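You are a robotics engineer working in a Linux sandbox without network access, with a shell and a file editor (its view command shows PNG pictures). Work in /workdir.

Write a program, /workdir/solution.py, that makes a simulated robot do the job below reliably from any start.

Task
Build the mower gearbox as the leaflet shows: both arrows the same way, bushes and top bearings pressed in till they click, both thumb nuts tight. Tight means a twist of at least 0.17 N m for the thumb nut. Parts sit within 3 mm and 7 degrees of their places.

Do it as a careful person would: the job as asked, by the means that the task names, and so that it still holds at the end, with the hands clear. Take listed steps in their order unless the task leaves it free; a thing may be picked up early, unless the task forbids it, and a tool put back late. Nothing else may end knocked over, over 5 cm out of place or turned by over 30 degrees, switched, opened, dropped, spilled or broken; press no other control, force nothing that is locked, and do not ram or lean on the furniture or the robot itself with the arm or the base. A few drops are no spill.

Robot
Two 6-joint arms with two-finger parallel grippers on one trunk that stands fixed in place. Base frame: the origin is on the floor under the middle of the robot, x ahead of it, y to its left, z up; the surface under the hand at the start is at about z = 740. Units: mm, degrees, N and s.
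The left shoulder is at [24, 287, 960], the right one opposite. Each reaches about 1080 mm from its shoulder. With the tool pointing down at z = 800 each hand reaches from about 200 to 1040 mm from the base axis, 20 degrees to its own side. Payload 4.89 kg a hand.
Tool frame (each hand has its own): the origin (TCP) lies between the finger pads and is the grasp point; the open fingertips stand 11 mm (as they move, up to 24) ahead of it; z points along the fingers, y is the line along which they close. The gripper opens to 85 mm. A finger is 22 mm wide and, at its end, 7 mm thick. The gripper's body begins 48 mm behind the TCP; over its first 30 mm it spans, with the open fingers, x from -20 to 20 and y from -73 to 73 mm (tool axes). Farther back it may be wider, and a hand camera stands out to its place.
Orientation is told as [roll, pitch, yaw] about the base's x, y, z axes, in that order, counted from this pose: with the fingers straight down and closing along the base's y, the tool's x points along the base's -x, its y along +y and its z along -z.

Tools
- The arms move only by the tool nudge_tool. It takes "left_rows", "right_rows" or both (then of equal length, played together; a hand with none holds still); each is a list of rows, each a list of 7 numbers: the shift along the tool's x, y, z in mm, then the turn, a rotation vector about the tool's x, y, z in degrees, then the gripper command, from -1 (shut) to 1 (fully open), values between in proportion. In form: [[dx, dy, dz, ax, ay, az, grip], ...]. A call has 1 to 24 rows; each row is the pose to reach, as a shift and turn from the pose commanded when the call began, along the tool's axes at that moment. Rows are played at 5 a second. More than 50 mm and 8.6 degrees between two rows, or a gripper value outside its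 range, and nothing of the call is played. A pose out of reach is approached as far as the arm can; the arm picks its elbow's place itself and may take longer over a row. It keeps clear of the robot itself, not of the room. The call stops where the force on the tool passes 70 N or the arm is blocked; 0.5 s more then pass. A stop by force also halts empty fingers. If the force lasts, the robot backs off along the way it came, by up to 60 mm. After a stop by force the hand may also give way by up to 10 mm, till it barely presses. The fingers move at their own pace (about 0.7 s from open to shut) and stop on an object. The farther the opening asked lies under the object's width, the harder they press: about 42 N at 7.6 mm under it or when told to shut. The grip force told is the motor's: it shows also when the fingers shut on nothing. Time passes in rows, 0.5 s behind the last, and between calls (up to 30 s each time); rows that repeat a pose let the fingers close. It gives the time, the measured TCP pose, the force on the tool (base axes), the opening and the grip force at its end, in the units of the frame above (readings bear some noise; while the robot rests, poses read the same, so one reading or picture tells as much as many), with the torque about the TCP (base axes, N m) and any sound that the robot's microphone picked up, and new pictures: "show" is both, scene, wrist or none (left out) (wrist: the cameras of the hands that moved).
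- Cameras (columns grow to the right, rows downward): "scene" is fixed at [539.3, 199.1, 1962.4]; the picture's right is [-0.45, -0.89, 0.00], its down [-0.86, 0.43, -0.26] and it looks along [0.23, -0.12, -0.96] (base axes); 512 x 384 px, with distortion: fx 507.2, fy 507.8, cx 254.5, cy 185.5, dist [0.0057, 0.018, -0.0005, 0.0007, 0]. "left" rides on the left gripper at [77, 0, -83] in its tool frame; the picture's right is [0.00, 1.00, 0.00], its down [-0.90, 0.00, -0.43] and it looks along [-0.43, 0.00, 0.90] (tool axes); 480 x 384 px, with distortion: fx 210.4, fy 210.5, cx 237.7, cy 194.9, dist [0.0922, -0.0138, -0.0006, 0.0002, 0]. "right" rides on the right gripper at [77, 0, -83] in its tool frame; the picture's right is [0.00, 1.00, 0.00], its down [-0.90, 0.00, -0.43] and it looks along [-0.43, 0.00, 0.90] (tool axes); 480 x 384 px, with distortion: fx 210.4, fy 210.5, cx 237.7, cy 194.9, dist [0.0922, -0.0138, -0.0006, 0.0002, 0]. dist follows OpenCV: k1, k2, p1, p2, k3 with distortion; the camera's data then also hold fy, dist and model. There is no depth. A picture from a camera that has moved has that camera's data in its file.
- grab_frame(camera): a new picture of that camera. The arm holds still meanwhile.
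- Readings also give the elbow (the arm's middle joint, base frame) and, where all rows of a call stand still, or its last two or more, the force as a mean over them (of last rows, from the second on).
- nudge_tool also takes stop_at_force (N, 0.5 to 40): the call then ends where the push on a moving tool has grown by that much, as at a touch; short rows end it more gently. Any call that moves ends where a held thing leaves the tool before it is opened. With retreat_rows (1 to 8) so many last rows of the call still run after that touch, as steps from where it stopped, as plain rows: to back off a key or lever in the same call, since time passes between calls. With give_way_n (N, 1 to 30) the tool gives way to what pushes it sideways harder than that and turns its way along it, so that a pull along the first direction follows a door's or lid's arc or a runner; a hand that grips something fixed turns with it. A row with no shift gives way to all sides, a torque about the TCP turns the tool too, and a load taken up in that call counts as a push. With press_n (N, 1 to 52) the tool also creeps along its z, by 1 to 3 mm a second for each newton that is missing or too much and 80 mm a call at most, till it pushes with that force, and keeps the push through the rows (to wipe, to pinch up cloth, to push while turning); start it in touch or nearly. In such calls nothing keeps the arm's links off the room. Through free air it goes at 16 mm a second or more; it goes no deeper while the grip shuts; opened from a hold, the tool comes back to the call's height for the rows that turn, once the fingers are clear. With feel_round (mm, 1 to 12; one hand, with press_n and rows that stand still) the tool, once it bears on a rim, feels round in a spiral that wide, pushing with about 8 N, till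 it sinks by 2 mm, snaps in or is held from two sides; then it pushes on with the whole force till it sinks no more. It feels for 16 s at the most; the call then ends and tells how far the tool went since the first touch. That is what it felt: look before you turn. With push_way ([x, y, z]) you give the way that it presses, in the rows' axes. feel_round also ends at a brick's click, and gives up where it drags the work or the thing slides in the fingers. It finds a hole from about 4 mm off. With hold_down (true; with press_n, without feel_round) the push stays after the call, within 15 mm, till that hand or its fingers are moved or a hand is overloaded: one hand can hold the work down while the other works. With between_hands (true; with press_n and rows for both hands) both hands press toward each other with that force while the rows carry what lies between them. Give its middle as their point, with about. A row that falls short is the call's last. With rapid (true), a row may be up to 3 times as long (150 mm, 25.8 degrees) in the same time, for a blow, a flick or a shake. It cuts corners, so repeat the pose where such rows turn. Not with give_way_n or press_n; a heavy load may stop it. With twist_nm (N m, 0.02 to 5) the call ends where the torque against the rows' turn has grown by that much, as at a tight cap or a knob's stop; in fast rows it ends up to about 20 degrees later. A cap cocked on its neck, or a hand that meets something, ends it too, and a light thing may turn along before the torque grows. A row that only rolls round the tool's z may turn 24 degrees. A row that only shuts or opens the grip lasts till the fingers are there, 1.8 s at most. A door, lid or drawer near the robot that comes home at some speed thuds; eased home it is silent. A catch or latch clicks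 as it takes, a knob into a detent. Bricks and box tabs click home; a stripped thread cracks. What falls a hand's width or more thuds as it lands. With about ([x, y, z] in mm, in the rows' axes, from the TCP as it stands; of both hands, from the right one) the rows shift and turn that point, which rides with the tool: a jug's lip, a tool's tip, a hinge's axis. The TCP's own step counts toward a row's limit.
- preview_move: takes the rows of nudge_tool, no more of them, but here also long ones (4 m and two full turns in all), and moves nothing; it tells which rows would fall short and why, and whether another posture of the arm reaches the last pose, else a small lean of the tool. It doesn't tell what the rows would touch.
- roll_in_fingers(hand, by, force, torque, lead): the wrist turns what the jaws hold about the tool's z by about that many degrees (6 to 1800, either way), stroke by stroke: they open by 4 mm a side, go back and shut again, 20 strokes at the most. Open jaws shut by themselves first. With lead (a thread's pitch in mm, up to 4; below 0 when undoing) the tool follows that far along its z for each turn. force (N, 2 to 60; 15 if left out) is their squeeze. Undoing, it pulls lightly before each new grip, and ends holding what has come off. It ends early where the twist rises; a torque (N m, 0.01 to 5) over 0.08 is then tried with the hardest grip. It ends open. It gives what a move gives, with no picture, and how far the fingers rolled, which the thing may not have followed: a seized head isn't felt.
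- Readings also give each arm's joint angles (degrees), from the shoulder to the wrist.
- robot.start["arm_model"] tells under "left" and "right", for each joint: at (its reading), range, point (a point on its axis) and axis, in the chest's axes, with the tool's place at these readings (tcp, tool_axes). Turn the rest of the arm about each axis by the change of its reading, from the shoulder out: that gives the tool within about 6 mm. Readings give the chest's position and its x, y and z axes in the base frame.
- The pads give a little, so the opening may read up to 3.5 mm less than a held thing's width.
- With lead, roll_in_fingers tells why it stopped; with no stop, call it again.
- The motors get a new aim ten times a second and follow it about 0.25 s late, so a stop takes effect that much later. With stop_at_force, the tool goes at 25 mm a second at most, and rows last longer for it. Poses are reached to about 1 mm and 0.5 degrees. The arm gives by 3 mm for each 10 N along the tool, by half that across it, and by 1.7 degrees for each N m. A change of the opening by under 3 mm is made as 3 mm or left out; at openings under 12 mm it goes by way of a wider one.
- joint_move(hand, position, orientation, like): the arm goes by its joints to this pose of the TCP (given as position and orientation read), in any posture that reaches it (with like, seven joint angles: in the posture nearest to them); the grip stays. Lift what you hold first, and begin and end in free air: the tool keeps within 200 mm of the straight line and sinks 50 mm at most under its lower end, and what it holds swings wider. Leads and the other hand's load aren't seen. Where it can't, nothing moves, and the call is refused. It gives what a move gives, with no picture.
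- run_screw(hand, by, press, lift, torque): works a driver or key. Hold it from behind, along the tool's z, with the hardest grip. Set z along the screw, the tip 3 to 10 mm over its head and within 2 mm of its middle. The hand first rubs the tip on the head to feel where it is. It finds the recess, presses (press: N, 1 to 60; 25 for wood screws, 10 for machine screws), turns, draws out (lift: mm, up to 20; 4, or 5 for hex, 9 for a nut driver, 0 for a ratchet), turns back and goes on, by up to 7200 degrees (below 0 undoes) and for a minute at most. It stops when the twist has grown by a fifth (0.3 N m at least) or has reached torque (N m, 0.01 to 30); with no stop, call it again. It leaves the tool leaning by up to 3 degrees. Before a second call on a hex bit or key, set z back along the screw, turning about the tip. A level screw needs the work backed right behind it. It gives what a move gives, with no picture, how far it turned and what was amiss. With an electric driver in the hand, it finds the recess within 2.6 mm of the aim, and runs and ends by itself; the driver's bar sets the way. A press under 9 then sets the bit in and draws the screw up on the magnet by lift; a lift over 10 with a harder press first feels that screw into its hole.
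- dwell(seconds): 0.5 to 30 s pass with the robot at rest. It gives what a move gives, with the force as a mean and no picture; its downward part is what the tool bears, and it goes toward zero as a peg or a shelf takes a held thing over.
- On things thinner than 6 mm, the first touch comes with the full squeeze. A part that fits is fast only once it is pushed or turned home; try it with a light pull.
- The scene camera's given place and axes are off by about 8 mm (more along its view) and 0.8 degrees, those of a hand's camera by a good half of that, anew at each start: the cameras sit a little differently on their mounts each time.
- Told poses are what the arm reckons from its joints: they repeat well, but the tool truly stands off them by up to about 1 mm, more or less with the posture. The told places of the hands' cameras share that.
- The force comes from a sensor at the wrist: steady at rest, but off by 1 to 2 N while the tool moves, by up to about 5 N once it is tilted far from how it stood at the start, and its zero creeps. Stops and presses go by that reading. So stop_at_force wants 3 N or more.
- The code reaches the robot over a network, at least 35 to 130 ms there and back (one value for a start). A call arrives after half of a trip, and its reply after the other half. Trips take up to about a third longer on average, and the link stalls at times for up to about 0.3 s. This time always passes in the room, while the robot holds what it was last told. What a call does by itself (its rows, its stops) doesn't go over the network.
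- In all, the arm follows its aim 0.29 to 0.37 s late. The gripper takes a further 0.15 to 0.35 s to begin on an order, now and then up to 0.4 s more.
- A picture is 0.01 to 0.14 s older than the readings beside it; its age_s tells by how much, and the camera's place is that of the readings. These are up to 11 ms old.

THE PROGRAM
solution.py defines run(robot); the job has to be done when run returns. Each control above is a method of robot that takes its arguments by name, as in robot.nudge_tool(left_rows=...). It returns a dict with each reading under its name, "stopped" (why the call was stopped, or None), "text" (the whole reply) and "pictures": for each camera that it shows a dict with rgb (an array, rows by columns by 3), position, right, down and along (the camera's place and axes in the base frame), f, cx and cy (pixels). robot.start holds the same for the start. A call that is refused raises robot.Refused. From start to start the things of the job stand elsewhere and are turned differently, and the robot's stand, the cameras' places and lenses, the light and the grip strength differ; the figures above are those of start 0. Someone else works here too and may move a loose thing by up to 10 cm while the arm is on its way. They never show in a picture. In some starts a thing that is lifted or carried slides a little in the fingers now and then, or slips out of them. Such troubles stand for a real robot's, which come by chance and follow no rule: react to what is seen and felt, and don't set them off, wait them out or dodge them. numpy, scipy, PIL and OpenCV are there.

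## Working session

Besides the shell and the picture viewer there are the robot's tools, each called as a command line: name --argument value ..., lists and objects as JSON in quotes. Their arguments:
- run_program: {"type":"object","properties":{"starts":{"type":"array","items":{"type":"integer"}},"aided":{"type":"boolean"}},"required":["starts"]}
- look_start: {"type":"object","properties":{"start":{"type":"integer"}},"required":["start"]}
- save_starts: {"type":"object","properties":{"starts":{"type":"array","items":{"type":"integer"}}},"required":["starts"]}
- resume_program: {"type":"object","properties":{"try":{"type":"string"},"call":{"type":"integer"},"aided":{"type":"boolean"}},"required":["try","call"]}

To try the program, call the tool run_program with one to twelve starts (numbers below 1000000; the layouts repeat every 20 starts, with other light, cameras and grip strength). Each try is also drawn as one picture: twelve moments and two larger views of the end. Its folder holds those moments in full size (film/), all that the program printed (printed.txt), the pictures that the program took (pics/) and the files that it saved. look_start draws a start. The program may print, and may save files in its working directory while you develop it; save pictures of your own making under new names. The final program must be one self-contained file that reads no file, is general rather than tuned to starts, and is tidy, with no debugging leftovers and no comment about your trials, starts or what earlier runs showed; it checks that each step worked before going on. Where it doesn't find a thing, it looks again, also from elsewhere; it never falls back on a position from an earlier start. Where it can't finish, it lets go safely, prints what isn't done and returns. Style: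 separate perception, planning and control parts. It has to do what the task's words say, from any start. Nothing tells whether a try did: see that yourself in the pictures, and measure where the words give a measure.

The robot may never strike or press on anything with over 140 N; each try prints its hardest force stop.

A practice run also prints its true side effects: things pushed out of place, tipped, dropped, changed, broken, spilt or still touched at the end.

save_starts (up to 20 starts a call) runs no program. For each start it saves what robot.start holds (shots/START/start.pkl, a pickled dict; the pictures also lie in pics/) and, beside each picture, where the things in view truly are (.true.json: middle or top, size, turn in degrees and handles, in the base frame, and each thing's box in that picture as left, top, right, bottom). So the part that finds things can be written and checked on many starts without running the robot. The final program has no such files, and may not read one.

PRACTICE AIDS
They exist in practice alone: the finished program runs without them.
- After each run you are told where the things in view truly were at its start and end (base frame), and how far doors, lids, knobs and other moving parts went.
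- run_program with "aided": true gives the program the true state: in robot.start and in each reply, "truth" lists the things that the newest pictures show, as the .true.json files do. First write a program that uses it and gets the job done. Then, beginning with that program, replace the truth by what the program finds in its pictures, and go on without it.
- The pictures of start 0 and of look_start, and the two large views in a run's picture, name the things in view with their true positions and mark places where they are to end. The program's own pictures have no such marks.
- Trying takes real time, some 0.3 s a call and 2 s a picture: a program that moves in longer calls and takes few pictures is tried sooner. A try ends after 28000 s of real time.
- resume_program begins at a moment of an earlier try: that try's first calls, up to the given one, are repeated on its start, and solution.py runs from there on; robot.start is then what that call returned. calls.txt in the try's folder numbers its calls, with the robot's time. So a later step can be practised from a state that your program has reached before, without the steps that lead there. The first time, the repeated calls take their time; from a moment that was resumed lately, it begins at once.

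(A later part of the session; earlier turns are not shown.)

```bash
cd /workdir; cat dev/rec.py dev/mock.py dev/slip.py dev/log.py; grep FAIL tmp/o1.txt tmp/o2.txt | cut -c1-220
```

```text
NOMAIN=1
exec(open('/workdir/dev/mock.py').read())
import io,contextlib,collections
cv2.setNumThreads(1)
Scout.search_part=lambda s,p:None
_l2=Crew.lower
Crew.lower=lambda s,arm,place,yaw,end,c:_l(s,arm,place,yaw,end+4.5 if len(c)>1 else end+3.5,c)
def copy_scene(sc): return replace(sc,loose=[replace(p) for p in sc.loose],filled=list(sc.filled),doubted=[],felt=[],disproved=[])
TILT_P={BUSH:(0,70,90,180,180),DOWEL:(0,90,90,90),SPACER:(0,90),NUT:(0,90),BEARING:(0,66,90,180,180),LONG_SHAFT:(90,),SHORT_SHAFT:(90,)}
def random_pose(rng,sc,part,mode):
    kind=part.kind; obs=sc.obstacles(part); 
    for _ in range(3000):
        tilt=rng.choice(TILT_P.get(kind,(0,0,0,180)))
        if mode=='deck': foot=sc.base.point(rng.uniform(-105,95),rng.uniform(-34,34)*(1 if not sc.covered else .45),DECK_TOP+sc.covered*COVER_TOP)
        elif mode=='near': foot=sc.base.point(rng.uniform(-160,150),rng.uniform(-85,85))
        else: foot=np.r_[part.foot[:2]+rng.uniform(0,1)*(sc.base.place-part.foot)[:2]+rng.normal(0,60,2),740]
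        if not 610<foot[0]<1060: continue
        p=Part(kind,foot,rng.uniform(0,360),float(tilt)); pts=part_points(p); o=obs[obs[:,2]>foot[2]+.5]
        if mode!='deck' and beside(pts,sc.base,BASE_HALF).min()<.1: continue
        if sc.cover and beside(pts,sc.cover,COVER_HALF).min()<.1: continue
        if (np.abs(sc.rack.local(pts))[:,:2]<RACK_HALF).all(1).any(): continue
        if cKDTree(o).query(pts)[0].min()<3 or any(apart(q.foot,foot)<q.kind.radius+5 for q in sc.parts(part)): continue
        return p
def case(job,robot,saved,idx,k,p):
    sc=job.scene; sc.__dict__.update(copy_scene(saved).__dict__); sc.loose[k]=replace(p)
    for a in job.arms: a.hold=None; a.opening=85.; robot.w[a.side]=85.; robot.P[a.side]=np.array([560.,520*a.outward,1000]); robot.R[a.side]=TOOL_DOWN.copy(); a.read(robot.reply()); a.aim_where_it_is(); a.parked=True
    for q in [q for q in sc.loose if q.kind is p.kind and q is not sc.loose[k]]: q.kind=replace(q.kind)
    name,step=job.steps()[idx]; EV.clear(); out=io.StringIO(); ok=True
    with contextlib.redirect_stdout(out):
        try: job.attempt(name,step)
        except Unfinished as e: ok=False; print(e)
        except Exception: ok=False; print(traceback.format_exc()[-500:])
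    return ok,' '.join(EV[:8]),list(dict.fromkeys(l.split(': ',1)[-1] for l in out.getvalue().splitlines()))
def prepare(n):
    global N; N=n; robot=Robot(n); job=Job(robot); snaps=[]
    for i,(name,step) in enumerate(job.steps()):
        if isinstance(step,partial): snaps.append((i,step.args[0],copy_scene(job.scene)))
        job.attempt(name,step)
    return robot,job,snaps
if sys.argv[0].endswith('rec.py'):
  for n in map(int,sys.argv[2:]):
    robot,job,snaps=prepare(n); rng=np.random.default_rng(n)
    for idx,seat,saved in snaps:
        mode=rng.choice(sys.argv[1].split(','))
        k=[i for i,p in enumerate(saved.loose) if p.kind is seat.kind][0]
        p=random_pose(rng,saved,saved.loose[k],mode)
        if not p: continue
        t0=time.time(); ok,ev,msgs=case(job,robot,saved,idx,k,p); loc=saved.base.local(p.foot)
        print('ok  ' if ok else 'FAIL',mode,seat.kind.name,f't{p.tilt:.0f} n{n} i{idx} at {p.foot[:2].round()} loc {loc[:2].round()} y{wrap(p.yaw-saved.base.yaw):.0f}',ev,msgs,f'{time.time()-t0:.0f}s',flush=True)
exec(open('/workdir/dev/per.py').read())
import traceback
NAMES={'bronze bush':BUSH,'hollow dowel':DOWEL,'gear spacer':SPACER,'large gear':LARGE_GEAR,'double gear':DOUBLE_GEAR,'small gear':SMALL_GEAR,'top bearing':BEARING,'belt pulley':PULLEY,'thumb nut':NUT}
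class Robot:
    class Refused(Exception): pass
    def __init__(s,n):
        s.start=pickle.load(open(f'/workdir/shots/{n%20}/start.pkl','rb')); s.clock=0
        s.P={h:np.array(s.start[h+'_position'],float) for h in('left','right')}; s.R={h:TOOL_DOWN.copy() for h in s.P}; s.w={h:85. for h in s.P}; s.want=22
    def reply(s,stopped=None,text=''):
        r=dict(stopped=stopped,text=text,clock=s.clock)
        for h in s.P:
            r[h+'_position']=s.P[h]; r[h+'_orientation']=Rotation.from_matrix(s.R[h]@TOOL_DOWN).as_euler('xyz',degrees=True); r[h+'_wrist_force']=r[h+'_moment']=[0,0,0]; r[h+'_grip_width']=s.w[h]
        return r
    def nudge_tool(s,left_rows=None,right_rows=None,rapid=False,press_n=None,**k):
        h='left' if left_rows else 'right'; rows=np.array(left_rows or right_rows); assert len(rows)<=24
        prev=np.zeros(7); m=3 if rapid else 1
        arm=s.job.arms[h=='right']
        for r in rows:
            assert np.linalg.norm(r[:3]-prev[:3])<=50*m,'step'
            assert np.degrees((Rotation.from_rotvec(prev[3:6],degrees=True).inv()*Rotation.from_rotvec(r[3:6],degrees=True)).magnitude())<=8.6*m,'turn'
            prev=r
        s.P[h]=s.P[h]+s.R[h]@r[:3]; s.R[h]=s.R[h]@Rotation.from_rotvec(r[3:6],degrees=True).as_matrix()
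        s.w[h]=(r[6]+1)*42.5 if r[6]>-1 else s.want; s.clock+=len(rows)/5+.6
        return s.reply(text='heard: snap' if press_n else '')
    def roll_in_fingers(s,hand,**k):
        s.w[hand]=34; s.P[hand]=s.P[hand]-6.2*UP; s.clock+=160; return s.reply('the twist at the wrist rose to the torque asked for')
def stock(self):
    th={}
    for f in glob.glob(f'/workdir/shots/{N%20}/pics/*.true.json'):
        for t in json.load(open(f))['things']: th.setdefault((t['name'],round(t['centre'][0]/5),round(t['centre'][1]/5)),t)
    sc=self.scene; g=lambda n:[t for t in th.values() if t['name']==n]
    def fr(t): return Frame(np.r_[t['centre'][:2],740.]+6*heading(t['yaw']+180),t['yaw']+180)
    sc.base=fr(g('gearbox base')[0]); sc.cover=fr(g('gearbox cover')[0])
    L=np.r_[g('long shaft')[0]['centre'][:2],740.]; S=min((np.r_[t['centre'][:2],740.] for t in g('short shaft')),key=lambda p:apart(p,L))
    sc.rack=Frame(S,np.degrees(np.arctan2(*(L-S)[1::-1])))
    sc.loose=[Part(seat.kind, sc.rack.point(RACK_HOLES[k], 0, RACK_FLOOR)) for k, seat in enumerate(SHAFT_SEATS)]
    sc.loose+=[Part(NAMES[t['name']],np.r_[t['centre'][:2],740.]) for t in th.values() if t['name'] in NAMES]
    sc.leaflet=(np.array([1085.,-200,740]),np.array([1075.,250,740]))
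    rng=np.random.default_rng(N)
    for k in sc.missing():
        while True:
            p=np.array([rng.uniform(615,1000),rng.uniform(-450,200),740])
            if np.linalg.norm((sc.obstacles()-p)[:,:2],axis=1).min()>k.radius+22: break
        sc.loose.append(Part(k,p))
Scout.take_stock=stock
Arm.look=lambda s:None
Scout.confirm_part=lambda s,part,g:s.crew.go(g.arm,g.look,g.hold.opening)
def measure(s,body,arm,pose,opening=None): s.crew.go(arm,pose,opening); s.measured_by=arm; return getattr(s.scene,body.name)
Scout.measure=measure
EV=[]
_c=Crew.close_on
def close_on(s,arm,hold,foot,yaw):
    arm.robot.want=hold.width; EV.append(f'{arm.side[0]}{int(hold.width)}'+(f'/{int(hold.tilt)}' if hold.tilt else '')); _c(s,arm,hold,foot,yaw)
Crew.close_on=close_on
_s=Crew.set_down
def sd(s,*a): EV[-1]+='*'; _s(s,*a)
Crew.set_down=sd
_l=Crew.lower
Crew.lower=lambda s,arm,place,yaw,end,c:_l(s,arm,place,yaw,end+4.5 if end>0 else 0,c)
_b=Crew.bear_on
Crew.bear_on=lambda s,*a:_b(s,*a)*0
_sl=Crew.slide
def sl(s,f,g,shift): r=_sl(s,f,g,shift); EV[-1]+=str(shift[:2].astype(int)); return r
Crew.slide=sl
_i=Job.__init__
def init(s,robot): _i(s,robot); robot.job=s
Job.__init__=init
for N in map(int,sys.argv[1:]) if __name__=='__main__' and 'NOMAIN' not in globals() else []:
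    t0=time.time(); EV.clear(); r=Robot(N); print('==',N,end=' ')
    try: run(r)
    except Exception: print(traceback.format_exc()[-700:])
    print('  ',' '.join(EV),'clock',round(r.clock),'cpu',round(time.time()-t0))

# forced slips: the fingers open a little while a part is carried
SLIP = dict(p=0.35, kinds=None, due=None, seen=set(), rng=None, most=99)
_lift = Crew.lift
def _lifted(self, arm):
    if SLIP['rng'] is None: SLIP['rng'] = np.random.default_rng(int(abs(self.scene.base.place[0] * 100)))
    rng, key = SLIP['rng'], (len(self.scene.filled), arm.hold.kind.name)
    SLIP['due'] = None
    if key not in SLIP['seen'] and SLIP['most'] > 0 and STEP[0] == arm.hold.kind.name:
        SLIP['seen'].add(key)
        p = SLIP['p'] if SLIP['kinds'] is None else SLIP['kinds'].get(arm.hold.kind.name, 0)
        if rng.random() < p: SLIP['due'] = int(rng.integers(3, 22)); SLIP['most'] -= 1
    return _lift(self, arm)
Crew.lift = _lifted
_acall = Arm.call
def _slipping(self, control, **kw):
    key = f'{self.side}_rows'
    if SLIP['due'] is None or not self.hold or control != 'nudge_tool' or 'press_n' in kw: return _acall(self, control, **kw)
    rows = kw[key]
    if SLIP['due'] >= len(rows):
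        SLIP['due'] -= len(rows); return _acall(self, control, **kw)
    i, SLIP['due'] = SLIP['due'], None
    grip = 2 * (self.hold.width + 7) / 85 - 1
    rows = [list(r) for r in (rows + rows[-1:] * 3)[:i + 4]][:24]
    for r in rows[i:]: r[6] = grip
    _acall(self, control, **{**kw, key: rows})
    self.aim_where_it_is()
    _acall(self, 'nudge_tool', **{key: [[0, 0, 0, 0, 0, 0, -1]] * 2})
    note('FORCED SLIP', self.hold.kind.name, 'foot', self.held_foot, 'w', self.width)
    self.stopped = 'the held thing left the tool'
Arm.call = _slipping


import pickle, time, traceback
np.set_printoptions(suppress=True, precision=2, linewidth=200, legacy='1.25')
LOG, NOTES, CLOCK, CALLS, TAG, TRUTH = [], open('notes.txt', 'w'), [0.0], [0], [None], [None]
def note(*a): print(f'[{CALLS[0]} {CLOCK[0]:.0f}]', *a, file=NOTES, flush=True)
_print = print
def print(*a, **k):
    _print(*a, **k)
    if 'file' not in k: note('PRINT', *a)
def show(p): return p and f'{p.kind.name} {p.foot.round(1)} yaw {p.yaw:.0f} tilt {p.tilt:.0f}'
def _logged(self):
    r = self.robot.grab_frame(camera=self.side); CALLS[0] += 1; TRUTH[0] = r.get('truth')
    v = View(r['pictures'][self.side], self.camera, self.position, self.axes, self.width)
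    LOG.append(dict(call=CALLS[0], side=self.side, pic={**r['pictures'][self.side], 'rgb': cv2.imencode('.png', np.asarray(r['pictures'][self.side]['rgb']))[1]}, truth=r.get('truth'), position=self.position, axes=self.axes, width=self.width, error=self.camera.error, wood=self.camera.wood,
                    hold=self.hold and (self.hold.kind.name, self.hold.middle, self.hold.tilt), step=STEP[0], tag=TAG[0]))
    if self.hold and r.get('truth'):
        t = [t for t in r['truth'] if self.hold.kind.name in t['name']]
        if t:
            t = min(t, key=lambda t: np.linalg.norm(np.array(t['centre']) - self.held_foot))
            off = (np.array(t['centre']) - self.held_foot - self.hold.kind.height / 2 * UP) @ attitude(self.pose.yaw)
            if np.linalg.norm(off) < 20: note('   truth in hand', t['name'], off, 'tilt', t['tilt'], 'SLID' * bool(np.linalg.norm(off) > 2.2 or t['tilt'] > 2))
    return v
Arm.look = _logged
STEP = ['']
_call = Arm.call
def _called(self, control, **kw):
    f = getattr(self.robot, control)
    class R:
        Refused = self.robot.Refused
    def g(**kw):
        r = f(**kw); CALLS[0] += 1; CLOCK[0] = r['clock']; self.reply = r
        heard = re.findall(r'heard: (.*)', r['text'])
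        if heard or (r['stopped'] and 'as was asked' not in r['stopped']) or 'feel_round' in kw or control != 'nudge_tool':
            note('   !!', self.side, control, r[self.side + '_position'], r[self.side + '_wrist_force'], r[self.side + '_grip_width'], heard, (r['stopped'] or '').replace('; the commanded pose is now the measured one', '')[:130], re.findall(r'fingers rolled.*', r['text']))
        return r
    real, self.robot = self.robot, R
    setattr(R, control, g)
    try: _call(self, control, **kw)
    finally: self.robot = real
Arm.call = _called
def traced(owner, name, tell):
    f = owner[name] if isinstance(owner, dict) else getattr(owner, name)
    def g(*a, **k):
        r = f(*a, **k)
        try: note(*tell(r, *a, **k))
        except Exception as e: note('trace fail', name, e)
        return r
    if isinstance(owner, dict): owner[name] = g
    else: setattr(owner, name, g)
def truth_near(kind, p):
    t = [t for t in TRUTH[0] or [] if kind.name in t['name']]
    t = t and min(t, key=lambda t: apart(t['centre'], p))
    return t and (t['centre'], t['tilt'])
traced(globals(), 'locate_part', lambda r, v, kind, guess, *a: ('  locate', kind.name, r, 'moved', r is not None and r - guess))
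traced(globals(), 'find_strays', lambda r, v, kind, last, g: ('  strays', kind.name, len(v), 'last', last, [(show(s.part), round(s.agreement, 2), round(s.score, 2)) for s in r[:3]]))
traced(globals(), 'examine', lambda r, v, guess, g: ('  examined', len(v), show(r.part), round(r.agreement, 2), round(r.score, 2), 'truth', truth_near(guess.kind, guess.foot)))
traced(globals(), 'track_rack', lambda r, v, rack: ('  rack', r, rack))
_lb = locate_body
def locate_body(views, o, guess, spread=4.0, swing=2.0, heights=(0.0,)):
    r = _lb(views, o, guess, spread, swing, heights)
    if len(heights) == 1 and STEP[0] != 'stock-taking': note('  body', r[0].place, round(r[0].yaw, 2), 'moved', r[0].place - guess.place, round(r[0].yaw - guess.yaw, 2), round(r[1].share, 2), r[1].count)
    return r
traced(globals(), 'calibrate', lambda r, views, g: ('calibrated', r, views[0].camera.error))
traced(Crew, 'pick', lambda r, c, arm, hold, foot, yaw: ('  picked', arm.side, hold.kind.name, 'yaw', round(yaw), 'tilt', hold.tilt, 'lean', round(hold.lean), 'w', arm.width, arm.force, 'tips', round(arm.hold.tips, 1)))
traced(Crew, 'lower', lambda r, c, arm, place, yaw, end, *a: ('  lowered', round(r, 1), 'end', round(end, 1), 'yaw', round(yaw), 'F', arm.force, 'w', arm.width))
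traced(Crew, 'bear_on', lambda r, c, arm, *a: ('  bears', round(r, 2), 'F', arm.force, 'w', arm.width))
traced(Crew, 'press', lambda r, c, arm, *a: ('  pressed', r, round(arm.tips_z - BENCH_Z, 2), 'F', arm.force, 'w', arm.width))
traced(Crew, 'slide', lambda r, c, frame, grasp, shift: ('  slid', grasp.arm.side, shift, 'along', grasp.along, 'tilt', grasp.hold.tilt, r))
traced(Crew, 'set_down', lambda r, c, arm, spot, yaw: ('  set down', spot, round(yaw), round(arm.pose.tilt)))
traced(Scout, 'add_missing', lambda r, s, views: ('  noted', len(views), 'missing', [k.name for k in s.scene.missing()], 'cover', s.scene.cover, 'rack', s.scene.rack, 'leaflet', s.scene.leaflet, [(p.kind.name, p.foot[:2].round().tolist()) for p in s.scene.loose]))
def save_state(self, name=None):
    sc = self.scene; fr = lambda f: f and (f.place, f.yaw)
    state = dict(scene=dict(base=fr(sc.base), cover=fr(sc.cover), rack=fr(sc.rack), leaflet=sc.leaflet, covered=sc.covered),
                 loose=[(p.kind.name, p.foot, p.yaw, p.tilt) for p in sc.loose], filled=len(sc.filled), step=STEP[0], call=CALLS[0],
                 arms=[(a.camera.error, a.camera.wood, a.opening, a.parked) for a in self.arms])
    STATES.append(state)
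STATES = []
_attempt = Job.attempt
def _attempted(self, name, step):
    STEP[0] = name; note('STEP', name, 'cpu', round(time.process_time())); JOB[0] = self
    save_state(self)
    if STOP_AT and name == STOP_AT: raise Unfinished('dev stop')
    return _attempt(self, name, step)
Job.attempt = _attempted
_sp = Scout.search_part
def _searched(self, part):
    save_state(JOB[0]); STATES[-1]['search'] = (part.kind.name, part.foot, self.scene.loose.index(part))
    return _sp(self, part)
Scout.search_part = _searched
JOB = [None]
STOP_AT = None
MAIN = [run]
def run(robot):
    try: MAIN[0](robot)
    except Exception: print(traceback.format_exc()[-900:])
    finally:
        print('clock', CLOCK[0], 'cpu', round(time.process_time()))
        pickle.dump(LOG, open('log.pkl', 'wb')); pickle.dump(STATES, open('states.pkl', 'wb'))
tmp/o1.txt:FAIL deck bush t180 n0 i2 at [780.  21.] loc [-51. -31.] y-177 l22/38* l22/-7* l22/-7* l22/-7* l22/-7* l22/-7* l22/-7* l22/-7* ['the bush is not yet ready to be taken', 'it went wrong too often'] 22s
tmp/o1.txt:FAIL path bush t180 n0 i3 at [810.  55.] loc [-83. -64.] y13 l22/38* l22/-7* l22/-7* l22/-7* l22/-7* l22/-7* l22/-7* l22/-7* ['the bush is not yet ready to be taken', 'it went wrong too often'] 20s
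tmp/o1.txt:FAIL near short shaft t90 n0 i8 at [669. -89.] loc [66. 73.] y165  ['there is no way to take the short shaft', 'it went wrong too often'] 5s
tmp/o1.txt:FAIL path long shaft t90 n2 i7 at [929.  64.] loc [-227.   83.] y-35 l10/-22* r10/-7* r10/-7* r10/-7* r10/-7* r10/-7* r10/-7* r10/-7* ['the long shaft is not yet ready to be taken', 'it went wrong too often'] 
tmp/o1.txt:FAIL deck small gear t0 n2 i13 at [816. -36.] loc [-86.  30.] y29 l24* l24* ['there is no way to take the small gear', 'it went wrong too often'] 6s
tmp/o1.txt:FAIL near dowel t90 n3 i6 at [835. 110.] loc [129. -50.] y142 l12/-7* l12/-7* l12/-7* l12/-7* l12/-7* l12/-7* l12/-7* l12/-7* ['the dowel is not yet ready to be taken', 'it went wrong too often'] 22s
tmp/o1.txt:FAIL near long shaft t90 n3 i7 at [705.   8.] loc [16. 72.] y-11 l22* l24* ['there is no way to take the long shaft', 'it went wrong too often'] 7s
tmp/o1.txt:FAIL deck short shaft t90 n4 i9 at [ 707. -157.] loc [-83.  11.] y118  ['there is no way to take the short shaft', 'it went wrong too often'] 3s
tmp/o1.txt:FAIL deck spacer t90 n4 i10 at [744. -66.] loc [14. 30.] y155 l22* ['there is no way to take the spacer', 'it went wrong too often'] 6s
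tmp/o1.txt:FAIL deck small gear t180 n4 i13 at [798. -95.] loc [ 19. -32.] y106 r24* ['there is no way to take the small gear', 'it went wrong too often'] 13s
tmp/o1.txt:FAIL path long shaft t90 n5 i7 at [872. 102.] loc [120. 102.] y86 l10/-10* l10* l24* l18/-28* ['there is no way to take the long shaft', 'it went wrong too often'] 5s
tmp/o1.txt:FAIL deck spacer t90 n5 i10 at [737. -17.] loc [-12. -19.] y-128 r24* ['there is no way to take the spacer', 'it went wrong too often'] 6s
tmp/o1.txt:FAIL near top bearing t180 n5 i20 at [611. -66.] loc [-138.  -70.] y61 l24/38* l24/-7* l24/-7* l24/-7* l24/-7* l24/-7* l24/-7* l24/-7* ['the top bearing is not yet ready to be taken', 'it went wrong too often'
tmp/o2.txt:FAIL deck bush t180 n10 i2 at [733. -16.] loc [-63.  22.] y-39 l22/-52* l22/-7* l22/-7* l22/-7* l22/-7* l22/-7* l22/-7* l22/-7* ['the bush is not yet ready to be taken', 'it went wrong too often'] 20s
tmp/o2.txt:FAIL deck short shaft t90 n10 i8 at [737. -10.] loc [-58.  18.] y-98 r24* ['there is no way to take the short shaft', 'it went wrong too often'] 3s
tmp/o2.txt:FAIL deck short shaft t90 n10 i9 at [725. 104.] loc [57. 23.] y-167 r24* ['there is no way to take the short shaft', 'it went wrong too often'] 4s
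tmp/o2.txt:FAIL near top bearing t90 n10 i19 at [ 786. -106.] loc [-157.  -26.] y-137 l24/8* l24/8* l24/8* l24/8* l24/8* l24/8* l24/8* l24/8* ['the top bearing is not yet ready to be taken', 'it went wrong too often'] 22
tmp/o2.txt:FAIL deck long shaft t90 n11 i7 at [620.  -7.] loc [-102.  -23.] y6 r23* ['there is no way to take the long shaft', 'it went wrong too often'] 3s
tmp/o2.txt:FAIL near short shaft t90 n11 i8 at [615. -53.] loc [-101.  -69.] y13 r23* ['there is no way to take the short shaft', 'it went wrong too often'] 6s
tmp/o2.txt:FAIL path top bearing t180 n11 i19 at [879. -42.] loc [160. -26.] y-178 r24/38* r24/-7* r24/-7* r24/-7* r24/-7* r24/-7* r24/-7* r24/-7* ['the top bearing is not yet ready to be taken', 'it went wrong too often
tmp/o2.txt:FAIL deck long shaft t90 n12 i7 at [731. 114.] loc [ 59. -27.] y7 l22* ['there is no way to take the long shaft', 'it went wrong too often'] 3s
tmp/o2.txt:FAIL near small gear t180 n12 i13 at [824.  90.] loc [-27. -70.] y-54 l34/-52* l34/-7* l34/-7* l34/-7* l34/-7* l34/-7* l34/-7* l34/-7* ['the small gear is not yet ready to be taken', 'it went wrong too often']
tmp/o2.txt:FAIL near top bearing t180 n12 i19 at [839. -76.] loc [-148.   45.] y-143 r24/38* r24/-7* r24/-7* r24/-7* r24/-7* r24/-7* r24/-7* r24/-7* ['the top bearing is not yet ready to be taken', 'it went wrong too oft
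tmp/o2.txt:FAIL near bush t180 n14 i3 at [807. 149.] loc [141. -34.] y78 l22/38* l22/-7* l22/-7* l22/-7* l22/-7* l22/-7* l22/-7* l22/-7* ['the bush is not yet ready to be taken', 'it went wrong too often'] 17s
tmp/o2.txt:FAIL path short shaft t90 n14 i9 at [771. 146.] loc [137.   1.] y78  ['there is no way to take the short shaft', 'it went wrong too often'] 4s
tmp/o2.txt:FAIL path top bearing t180 n14 i19 at [914. -82.] loc [ -89. -146.] y-116 r24/38* r24/-7* r24/-7* r24/-7* r24/-7* r24/-7* r24/-7* r24/-7* ['the top bearing is not yet ready to be taken', 'it went wrong too oft
tmp/o2.txt:FAIL deck bush t180 n15 i2 at [762.  51.] loc [ 58. -11.] y-81 r22/38* l22/-7* l22/-7* l22/-7* l22/-7* l22/-7* l22/-7* l22/-7* ['the bush is not yet ready to be taken', 'it went wrong too often'] 12s
tmp/o2.txt:FAIL deck long shaft t90 n15 i7 at [766.  13.] loc [ 20. -10.] y-88 r22* r22* ['there is no way to take the long shaft', 'it went wrong too often'] 4s
```

```bash
cd /workdir; ls runs | tr '\n' ' '; for d in runs/01[5-9]* runs/02[0-3]*; do [ -f $d/notes.txt ] && echo "$d: $(grep PRINT $d/notes.txt | cut -c1-110 | head -5 | tr '\n' '|')"; done
```

```text
002_start4 003_start0 004_start0 005_start0 006_start0 006_start10 006_start2 006_start4 007_start0 008_start0 009_start0 010_start0 011_start0 012_start0 013_start0 014_start0 015_start0 016_start0 017_start0 018_start0 019_start0 020_start21 020_start22 020_start23 020_start24 020_start25 020_start26 020_start29 020_start30 020_start32 020_start33 020_start36 020_start39 021_start0 021_start1 021_start2 021_start3 021_start4 021_start5 021_start6 021_start7 022_start1 022_start11 022_start15 022_start3 022_start8 022_start9 023_start0 023_start1 023_start3 023_start4 023_start5 023_start6 024_start0 024_start1 024_start2 024_start3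 024_start5 024_start7 runs/021_start0: 
runs/021_start1: 
runs/021_start2: [277 534] PRINT putting in a spacer: the base is not where it was|[403 821] PRINT putting in a thumb nut: a part has slipped out of the fingers|[529 1408] PRINT The gearbox is built.|[530 1412] PRINT clock 1411.5 cpu 145|
runs/021_start3: 
runs/021_start4: [135 224] PRINT putting in a bush: a part has slipped out of the fingers|[251 454] PRINT putting in a bush: the fingers did not find what they were to take|[258 467] PRINT putting in a bush: the fingers did not find what they were to take|[265 480] PRINT putting in a bush: the fingers did not find what they were to take|[272 494] PRINT putting in a bush: the fingers did not find what they were to take|
runs/021_start5: [209 385] PRINT putting in a bush: a part has slipped out of the fingers|[217 400] PRINT putting in a bush: the bush is not where it was|[227 419] PRINT putting in a bush: the bush is not where it was|[237 438] PRINT putting in a bush: the bush is not where it was|[245 454] PRINT putting in a bush: the bush is not where it was|
runs/021_start6: [167 305] PRINT putting in a bush: the fingers met something on their way down|[233 452] PRINT putting in a long shaft: the long shaft is not where it was|[341 645] PRINT Stopped at putting in a long shaft, because the long shaft cannot be found. Not done: putting |[342 660] PRINT clock 660.2 cpu 139|
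runs/021_start7: 
runs/022_start1: [448 801] PRINT clock 800.9 cpu 43|
runs/022_start11: [420 734] PRINT clock 734.4 cpu 43|
runs/022_start15: [442 769] PRINT clock 769.1 cpu 44|
runs/022_start3: [458 790] PRINT clock 790.5 cpu 43|
runs/022_start8: [473 845] PRINT clock 845.0 cpu 45|
runs/022_start9: [454 787] PRINT clock 787.2 cpu 42|
runs/023_start0: [295 570] PRINT spacer: there is no way to put the spacer in|[352 684] PRINT double gear: the double gear has slipped out of the fingers|[489 974] PRINT Stopped at the double gear: the double gear cannot be found. Not done: double gear, small gear|[490 1007] PRINT clock 1007.1 cpu 149|
runs/023_start1: [269 525] PRINT short shaft: the short shaft is not where it was|[413 876] PRINT Stopped at the short shaft: the short shaft cannot be found. Not done: short shaft, spacer, la|[414 882] PRINT clock 881.8 cpu 197|
runs/023_start3: [94 150] PRINT base: the pulley is not where it was|[218 360] PRINT Stopped at the base: the pulley cannot be found. Not done: base, bush, bush, bush, dowel, dowe|[219 376] PRINT clock 375.5 cpu 72|
runs/023_start4: [147 263] PRINT bush: the fingers did not find the bush|[467 1218] PRINT top bearing: the top bearing has slipped out of the fingers|[517 1318] PRINT The gearbox is built.|[518 1323] PRINT clock 1322.7 cpu 58|
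runs/023_start5: [186 342] PRINT dowel: the dowel has slipped out of the fingers|[435 772] PRINT Stopped at the dowel: the dowel cannot be found. Not done: dowel, dowel, long shaft, short sha|[436 780] PRINT clock 780.2 cpu 65|
runs/023_start6: [147 258] PRINT bush: the bush is not where it was|[567 1335] PRINT The gearbox is built.|[568 1339] PRINT clock 1339.1 cpu 67|
```

```bash
cd /workdir; sed -n 1,110p src/14_parts.py; grep -n "def hand_boxes" -A22 src/10_view.py; grep -n "def fingertip_lead" -A6 src/10_view.py
```

```text
# ----------------------------------------------------------------------------------------------
# Perception: the round parts
# ----------------------------------------------------------------------------------------------

HUES = {'steel': np.linspace((-0.3, 0.45), (-0.1, 0.24), 12),
        'bronze': np.linspace((0.38, -0.35), (-0.14, 0.1), 24),
        'brass': np.r_[np.linspace((0.12, -0.66), (-0.14, -0.33), 12), np.linspace((-0.14, -0.33), (-0.29, 0.08), 12)]}


def hidden_by_tiers(points, eye, tiers):
    """Which points lie behind a stack of cylinders on the z axis."""
    ray = eye - points
    rise = np.where(np.abs(ray[:, 2]) < 1e-6, 1e-6, ray[:, 2])
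    closest = -(points[:, :2] * ray[:, :2]).sum(1) / np.maximum((ray[:, :2] ** 2).sum(1), 1e-9)
    hidden = np.zeros(len(points), bool)
    for bottom, top, radius in tiers:
        ends = np.clip(np.sort([(bottom + 0.2 - points[:, 2]) / rise, (top - 0.2 - points[:, 2]) / rise], 0), 0, 1)
        nearest = points[:, :2] + np.clip(closest, *ends)[:, None] * ray[:, :2]
        hidden |= (ends[1] > ends[0]) & (np.linalg.norm(nearest, axis=1) < radius - 0.1)
    return hidden


def part_outline(kind, eye):
    """A part's edges as seen from eye, in its own frame: the origin at its foot, z along its axis."""
    def rim(z, radius, sign=0):
        return Outline.circle((0, 0, z), radius, sign, int(np.clip(3.2 * radius, 20, 48)))

    edges = [rim(z, radius) for z, radius in kind.rims + kind.lower_rims * bool(eye[2] < kind.height)]
    off_axis, towards = np.hypot(eye[0], eye[1]), np.degrees(np.arctan2(eye[1], eye[0]))
    slant = off_axis / np.linalg.norm(eye - kind.height / 2 * UP)
    for bottom, top, radius in kind.walls:
        if off_axis > 1.5 * radius and (top - bottom) * slant > 2.5:
            for side in (-1, 1):
                foot = radius * heading(towards + side * np.degrees(np.arccos(radius / off_axis)))
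                edges.append(Outline.line(foot + (bottom + 0.5) * UP, foot + (top - 0.5) * UP, 0, 2.0 / slant))
    outline = Outline.join(edges)
    solids = [(bottom + 0.5, top - 0.8, radius - 0.1) for bottom, top, radius in kind.walls] + list(kind.cores)
    outline = outline.only(~hidden_by_tiers(outline.points, eye, solids))
    if kind.bore and not -0.3 * off_axis < eye[2] < kind.height + 0.3 * off_axis:
        radius, mouth = kind.bore
        outline = Outline.join([outline, rim(kind.height - mouth, radius, 1) if eye[2] > 0 else rim(mouth, radius, -1)])
    return outline


def face_outline(kind):
    """The edges of a part's top face, which are its sharpest ones."""
    return Outline.join([Outline.circle((0, 0, kind.height), radius, sign) for radius, sign in zip(kind.face, (int(kind in RINGS), 0))])


def locate_part(view, kind, guess, spread):
    """Finds an upright part within so many mm of a guess at its foot. Gives the foot, or None."""
    face = face_outline(kind)
    for blur, step in ((1.5, 1.0), (0.8, 0.4)):
        shifts = level_grid(spread, step)
        guess, spread = guess + shifts[match(view, face.placed(guess), shifts, blur).argmax()], 1.6
    fit = fit_outline([view], lambda *_: face, lambda values: (np.r_[values, guess[2]], np.eye(3)), guess[:2], [3, 3], (1.25, 1.0))
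    foot = np.r_[fit.values, guess[2]]
    agreement = match(view, face.placed(foot), np.zeros((1, 3)), 0.8)[0] / len(face.points)
    return foot if agreement > 0.4 and agreement + weigh([view], Part(kind, foot), level_grid(1, 0.5), 0.8).score > 1.25 else None


class Overhead:
    """A picture laid out on a level, one cell to the mm, where circles on that level can be searched for."""

    def __init__(self, view, z):
        half = round(1.15 * (view.eye[2] - z))
        line = np.arange(-half, half + 1.0)
        self.points = np.stack(np.broadcast_arrays(view.eye[0] + line[:, None], view.eye[1] + line[None], z), -1)
        self.pixels = view.project(self.points)
        self.edges = edge_field(view.sample(view.tones(), self.pixels), 0.8) * view.clear(self.pixels)[..., None]

    def circles(self, radius, dark=False):
        """Per cell, how much the picture shows a circle round it (up to 1), or else a dark disc."""
        line = np.arange(-int(radius) - 2, int(radius) + 3.0)
        x, y = np.meshgrid(line, line)
        band, angle = np.exp(-0.5 * ((np.hypot(x, y) - radius) / 0.6) ** 2), np.arctan2(y, x) * (1 if dark else 2)
        kernels = [(band * wave(angle) / band.sum()).astype(np.float32) for wave in (np.cos, np.sin)]
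        return sum(cv2.filter2D(self.edges[..., k + 2 * (not dark)], -1, kernel) for k, kernel in enumerate(kernels))

    def peaks(self, scores, least):
        chosen = (scores == maximum_filter(scores, 9)) & (scores > least)
        return list(zip(scores[chosen], self.points[chosen]))


@dataclass(eq=False)
class Part:
    """A part as it stands or lies. Its foot is the point under its middle, as low as its lowest point."""
    kind: Kind
    foot: np.ndarray
    yaw: float = 0.0
    tilt: float = 0.0

    @property
    def axes(self):
        return attitude(self.yaw, self.tilt)

    @property
    def middle(self):
        return self.foot + self.kind.depth(self.tilt) * UP

    @property
    def origin(self):
        return self.middle - self.kind.height / 2 * self.axes[:, 2]

    def outline(self, eye):
        axes, origin = self.axes, self.origin
        return part_outline(self.kind, (eye - origin) @ axes).placed(origin, axes)


@dataclass
10:def hand_boxes(opening):
11-    """The hand as boxes (x, y and z spans in the tool frame); the last three lie behind the camera."""
12-    tip, gap = fingertip_lead(opening), opening / 2
13-    finger = [((-11, 11), (gap, gap + 7.5), (tip - 7, tip)),
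14-              ((-11, 11), (gap, gap + 13.5), (tip - 38, tip - 7)),
15-              ((-19, 19), (gap, gap + 32), (tip - 56, tip - 38)),
16-              ((-20, 20), (14, max(gap + 32, 66)), (-90, tip - 56))]
17-    mirrored = [(x, (-y[1], -y[0]), z) for x, y, z in finger]
18-    return finger + mirrored + [((-20, 20), (-26, 26), (-100, -48)), ((60, 98), (-14, 14), (-118, -76)),
19-                                ((-58, -28), (-20, 20), (-118, -78)), ((-40, 40), (-40, 40), (-200, -98))]
20-
21-
22-class Camera:
23-    """A hand camera with what has been learnt about it: its true mount and its colour cast."""
24-
25-    def __init__(self):
26-        self.error = np.zeros(6)
27-        self.wood = np.zeros(2)
28-        self.told_mounts = []
29-
30-    def told_mount(self):
31-        places, axes = zip(*self.told_mounts)
32-        return np.mean(places, 0), Rotation.from_matrix(np.array(axes)).mean().as_matrix()
5:def fingertip_lead(opening):
6-    """How far the fingertips stand ahead of the TCP."""
7-    return float(np.interp(opening, [0, 12, 21, 32, 42.5, 53, 64, 75, 85], [24.1, 24.4, 24.3, 23.7, 22.5, 20.7, 18.1, 14.9, 11.0]))
8-
9-
10-def hand_boxes(opening):
11-    """The hand as boxes (x, y and z spans in the tool frame); the last three lie behind the camera."""
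```

```bash
cd /workdir; for d in 021_start2 021_start4 021_start5 023_start0 023_start4 023_start5; do echo "== $d"; grep -B7 -m1 "slipped" runs/$d/notes.txt | cut -c1-190; done
```

```text
== 021_start2
[384 774]   body [ 947.15 -361.55  740.31] 113.18 moved [-0.59  0.12 -0.07] -0.02 0.97 221
[388 785]   picked right None yaw 113 tilt 0 w 42.0 [-0.4 -0.1 -5. ]
[392 800]   lowered 18.8 end 16.0 yaw 238 F [-0.3 -0.6 -2.9] w 42.0
[394 803] STEP putting in a thumb nut cpu 136
[397 808]   locate thumb nut [ 770.96 -369.41  740.37] moved [ 1.92 -1.33  0.  ] 0.5 29
[401 817]   picked right thumb nut yaw -127 tilt 0 w 22.8 [-0.1 -0.2 -1.4]
[402 819]    !! right nudge_tool [770.2, -365.8, 917.1] [-0.5, 0.1, -0.5] 0.0 [] stopped in row 5 (right hand): the held thing left the tool; the commanded pose is now the measured one stops
[403 821] PRINT putting in a thumb nut: a part has slipped out of the fingers
== 021_start4
[117 184]   body [901.23 -23.09 740.26] 56.57 moved [-0.09  0.04 -0.02] -0.06 0.97 169
[124 202]   slid right [-120.  -40.    0.] along -24.0 tilt 0 Frame(place=array([781.02, -63.17, 740.28]), yaw=56.56570464899724)
[126 205]   body [786.18 -55.44 740.36] 56.35 moved [5.15 7.73 0.08] -0.21 0.98 167
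[126 205] STEP putting in a bush cpu 108
[129 210]   locate bush [665.12  74.74 740.28] moved [-0.03 -0.54  0.  ] 0.58 32
[133 219]    !! right nudge_tool [665.0, 74.7, 809.4] [-0.3, 0.0, -0.9] 0.0 [] stopped in row 6 (right hand): the held thing left the tool; the commanded pose is now the measured one stopped
[134 220]   picked right bush yaw -121 tilt 0 w 0.0 [-0.2  0.  -0.9]
[135 224] PRINT putting in a bush: a part has slipped out of the fingers
== 021_start5
[195 356]   bears 0.74 F [-0.1  0.1  0.7] w 13.9
[197 361]    !! left nudge_tool [756.6, 3.4, 789.8] [-9.8, 2.7, 32.8] 12.0 ['snap']  heard: snap
[197 361]   pressed True 25.52 F [-9.8  2.7 32.8] w 12.0
[200 366] STEP putting in a bush cpu 168
[203 371]   locate bush [895.01 274.3  739.88] moved [0.81 0.86 0.  ] 0.47 26
[207 381]    !! left nudge_tool [894.6, 274.7, 808.3] [0.5, -0.1, 0.2] 0.0 [] stopped in row 6 (left hand): the held thing left the tool; the commanded pose is now the measured one stopped i
[208 382]   picked left bush yaw 29 tilt 0 w 0.0 [ 0.7 -0.5  0.1]
[209 385] PRINT putting in a bush: a part has slipped out of the fingers
== 023_start0
[337 654]    truth in hand large gear [-0.25  0.5   0.3 ] tilt 0 
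[337 654]   body [740.89 -13.94 740.38] 182.53 moved [-0.72  0.73  0.38] 0.1 0.62 166
[340 663]   lowered 26.5 end 24.2 yaw 362 F [ 0.6 -0.2 -1.7] w 21.1
[342 666] STEP double gear cpu 40
[345 671]   locate double gear [716.81 452.99 740.  ] moved [0.78 0.29 0.  ]
[348 677]   picked left double gear yaw 0 tilt 0 lean 0 w 22.3 [ 0.6 -0.3  0.7] tips 24.4
[349 679]    !! left nudge_tool [715.8, 452.8, 820.0] [0.5, -0.4, 0.1] 0.0 [] stopped in row 6 (left hand): the held thing left the tool []
[352 684] PRINT double gear: the double gear has slipped out of the fingers
== 023_start4
[452 1192]   bears 2.12 F [-0.3  0.2  0.8] w 13.7
[453 1194]    !! right nudge_tool [738.4, 24.6, 847.2] [-5.2, -2.6, 22.4] 14.1 ['snap']  []
[453 1194]   pressed True 82.82 F [-5.2 -2.6 22.4] w 14.1
[456 1198] STEP top bearing cpu 49
[459 1202]   locate top bearing [ 654.4 -400.6  740. ] moved [-0.15 -0.37  0.  ]
[462 1209]   picked right top bearing yaw 19 tilt 0 lean 0 w 24.7 [-0.3  0.3  0. ] tips 9.3
[464 1214]    !! right nudge_tool [721.1, -122.8, 916.5] [-0.6, -0.2, -0.6] 0.0 ['thud'] stopped in row 12 (right hand): the held thing left the tool []
[467 1218] PRINT top bearing: the top bearing has slipped out of the fingers
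== 023_start5
[170 310]   bears 0.72 F [ 0.6 -0.2  1.1] w 13.7
[171 312]    !! left nudge_tool [715.2, 4.2, 789.6] [-5.3, 2.8, 22.8] 13.9 ['snap']  []
[171 312]   pressed True 25.22 F [-5.3  2.8 22.8] w 13.9
[174 316] STEP dowel cpu 33
[178 326]   locate dowel [ 859.4 -106.1  740. ] moved [-0.02 -0.78  0.  ]
[181 333]   picked right dowel yaw -32 tilt 0 lean 0 w 11.5 [0.  0.2 0.5] tips 12.5
[183 338]    !! right nudge_tool [790.3, -45.4, 859.8] [0.2, 0.1, -0.4] 0.0 [] stopped in row 10 (right hand): the held thing left the tool []
[186 342] PRINT dowel: the dowel has slipped out of the fingers
```

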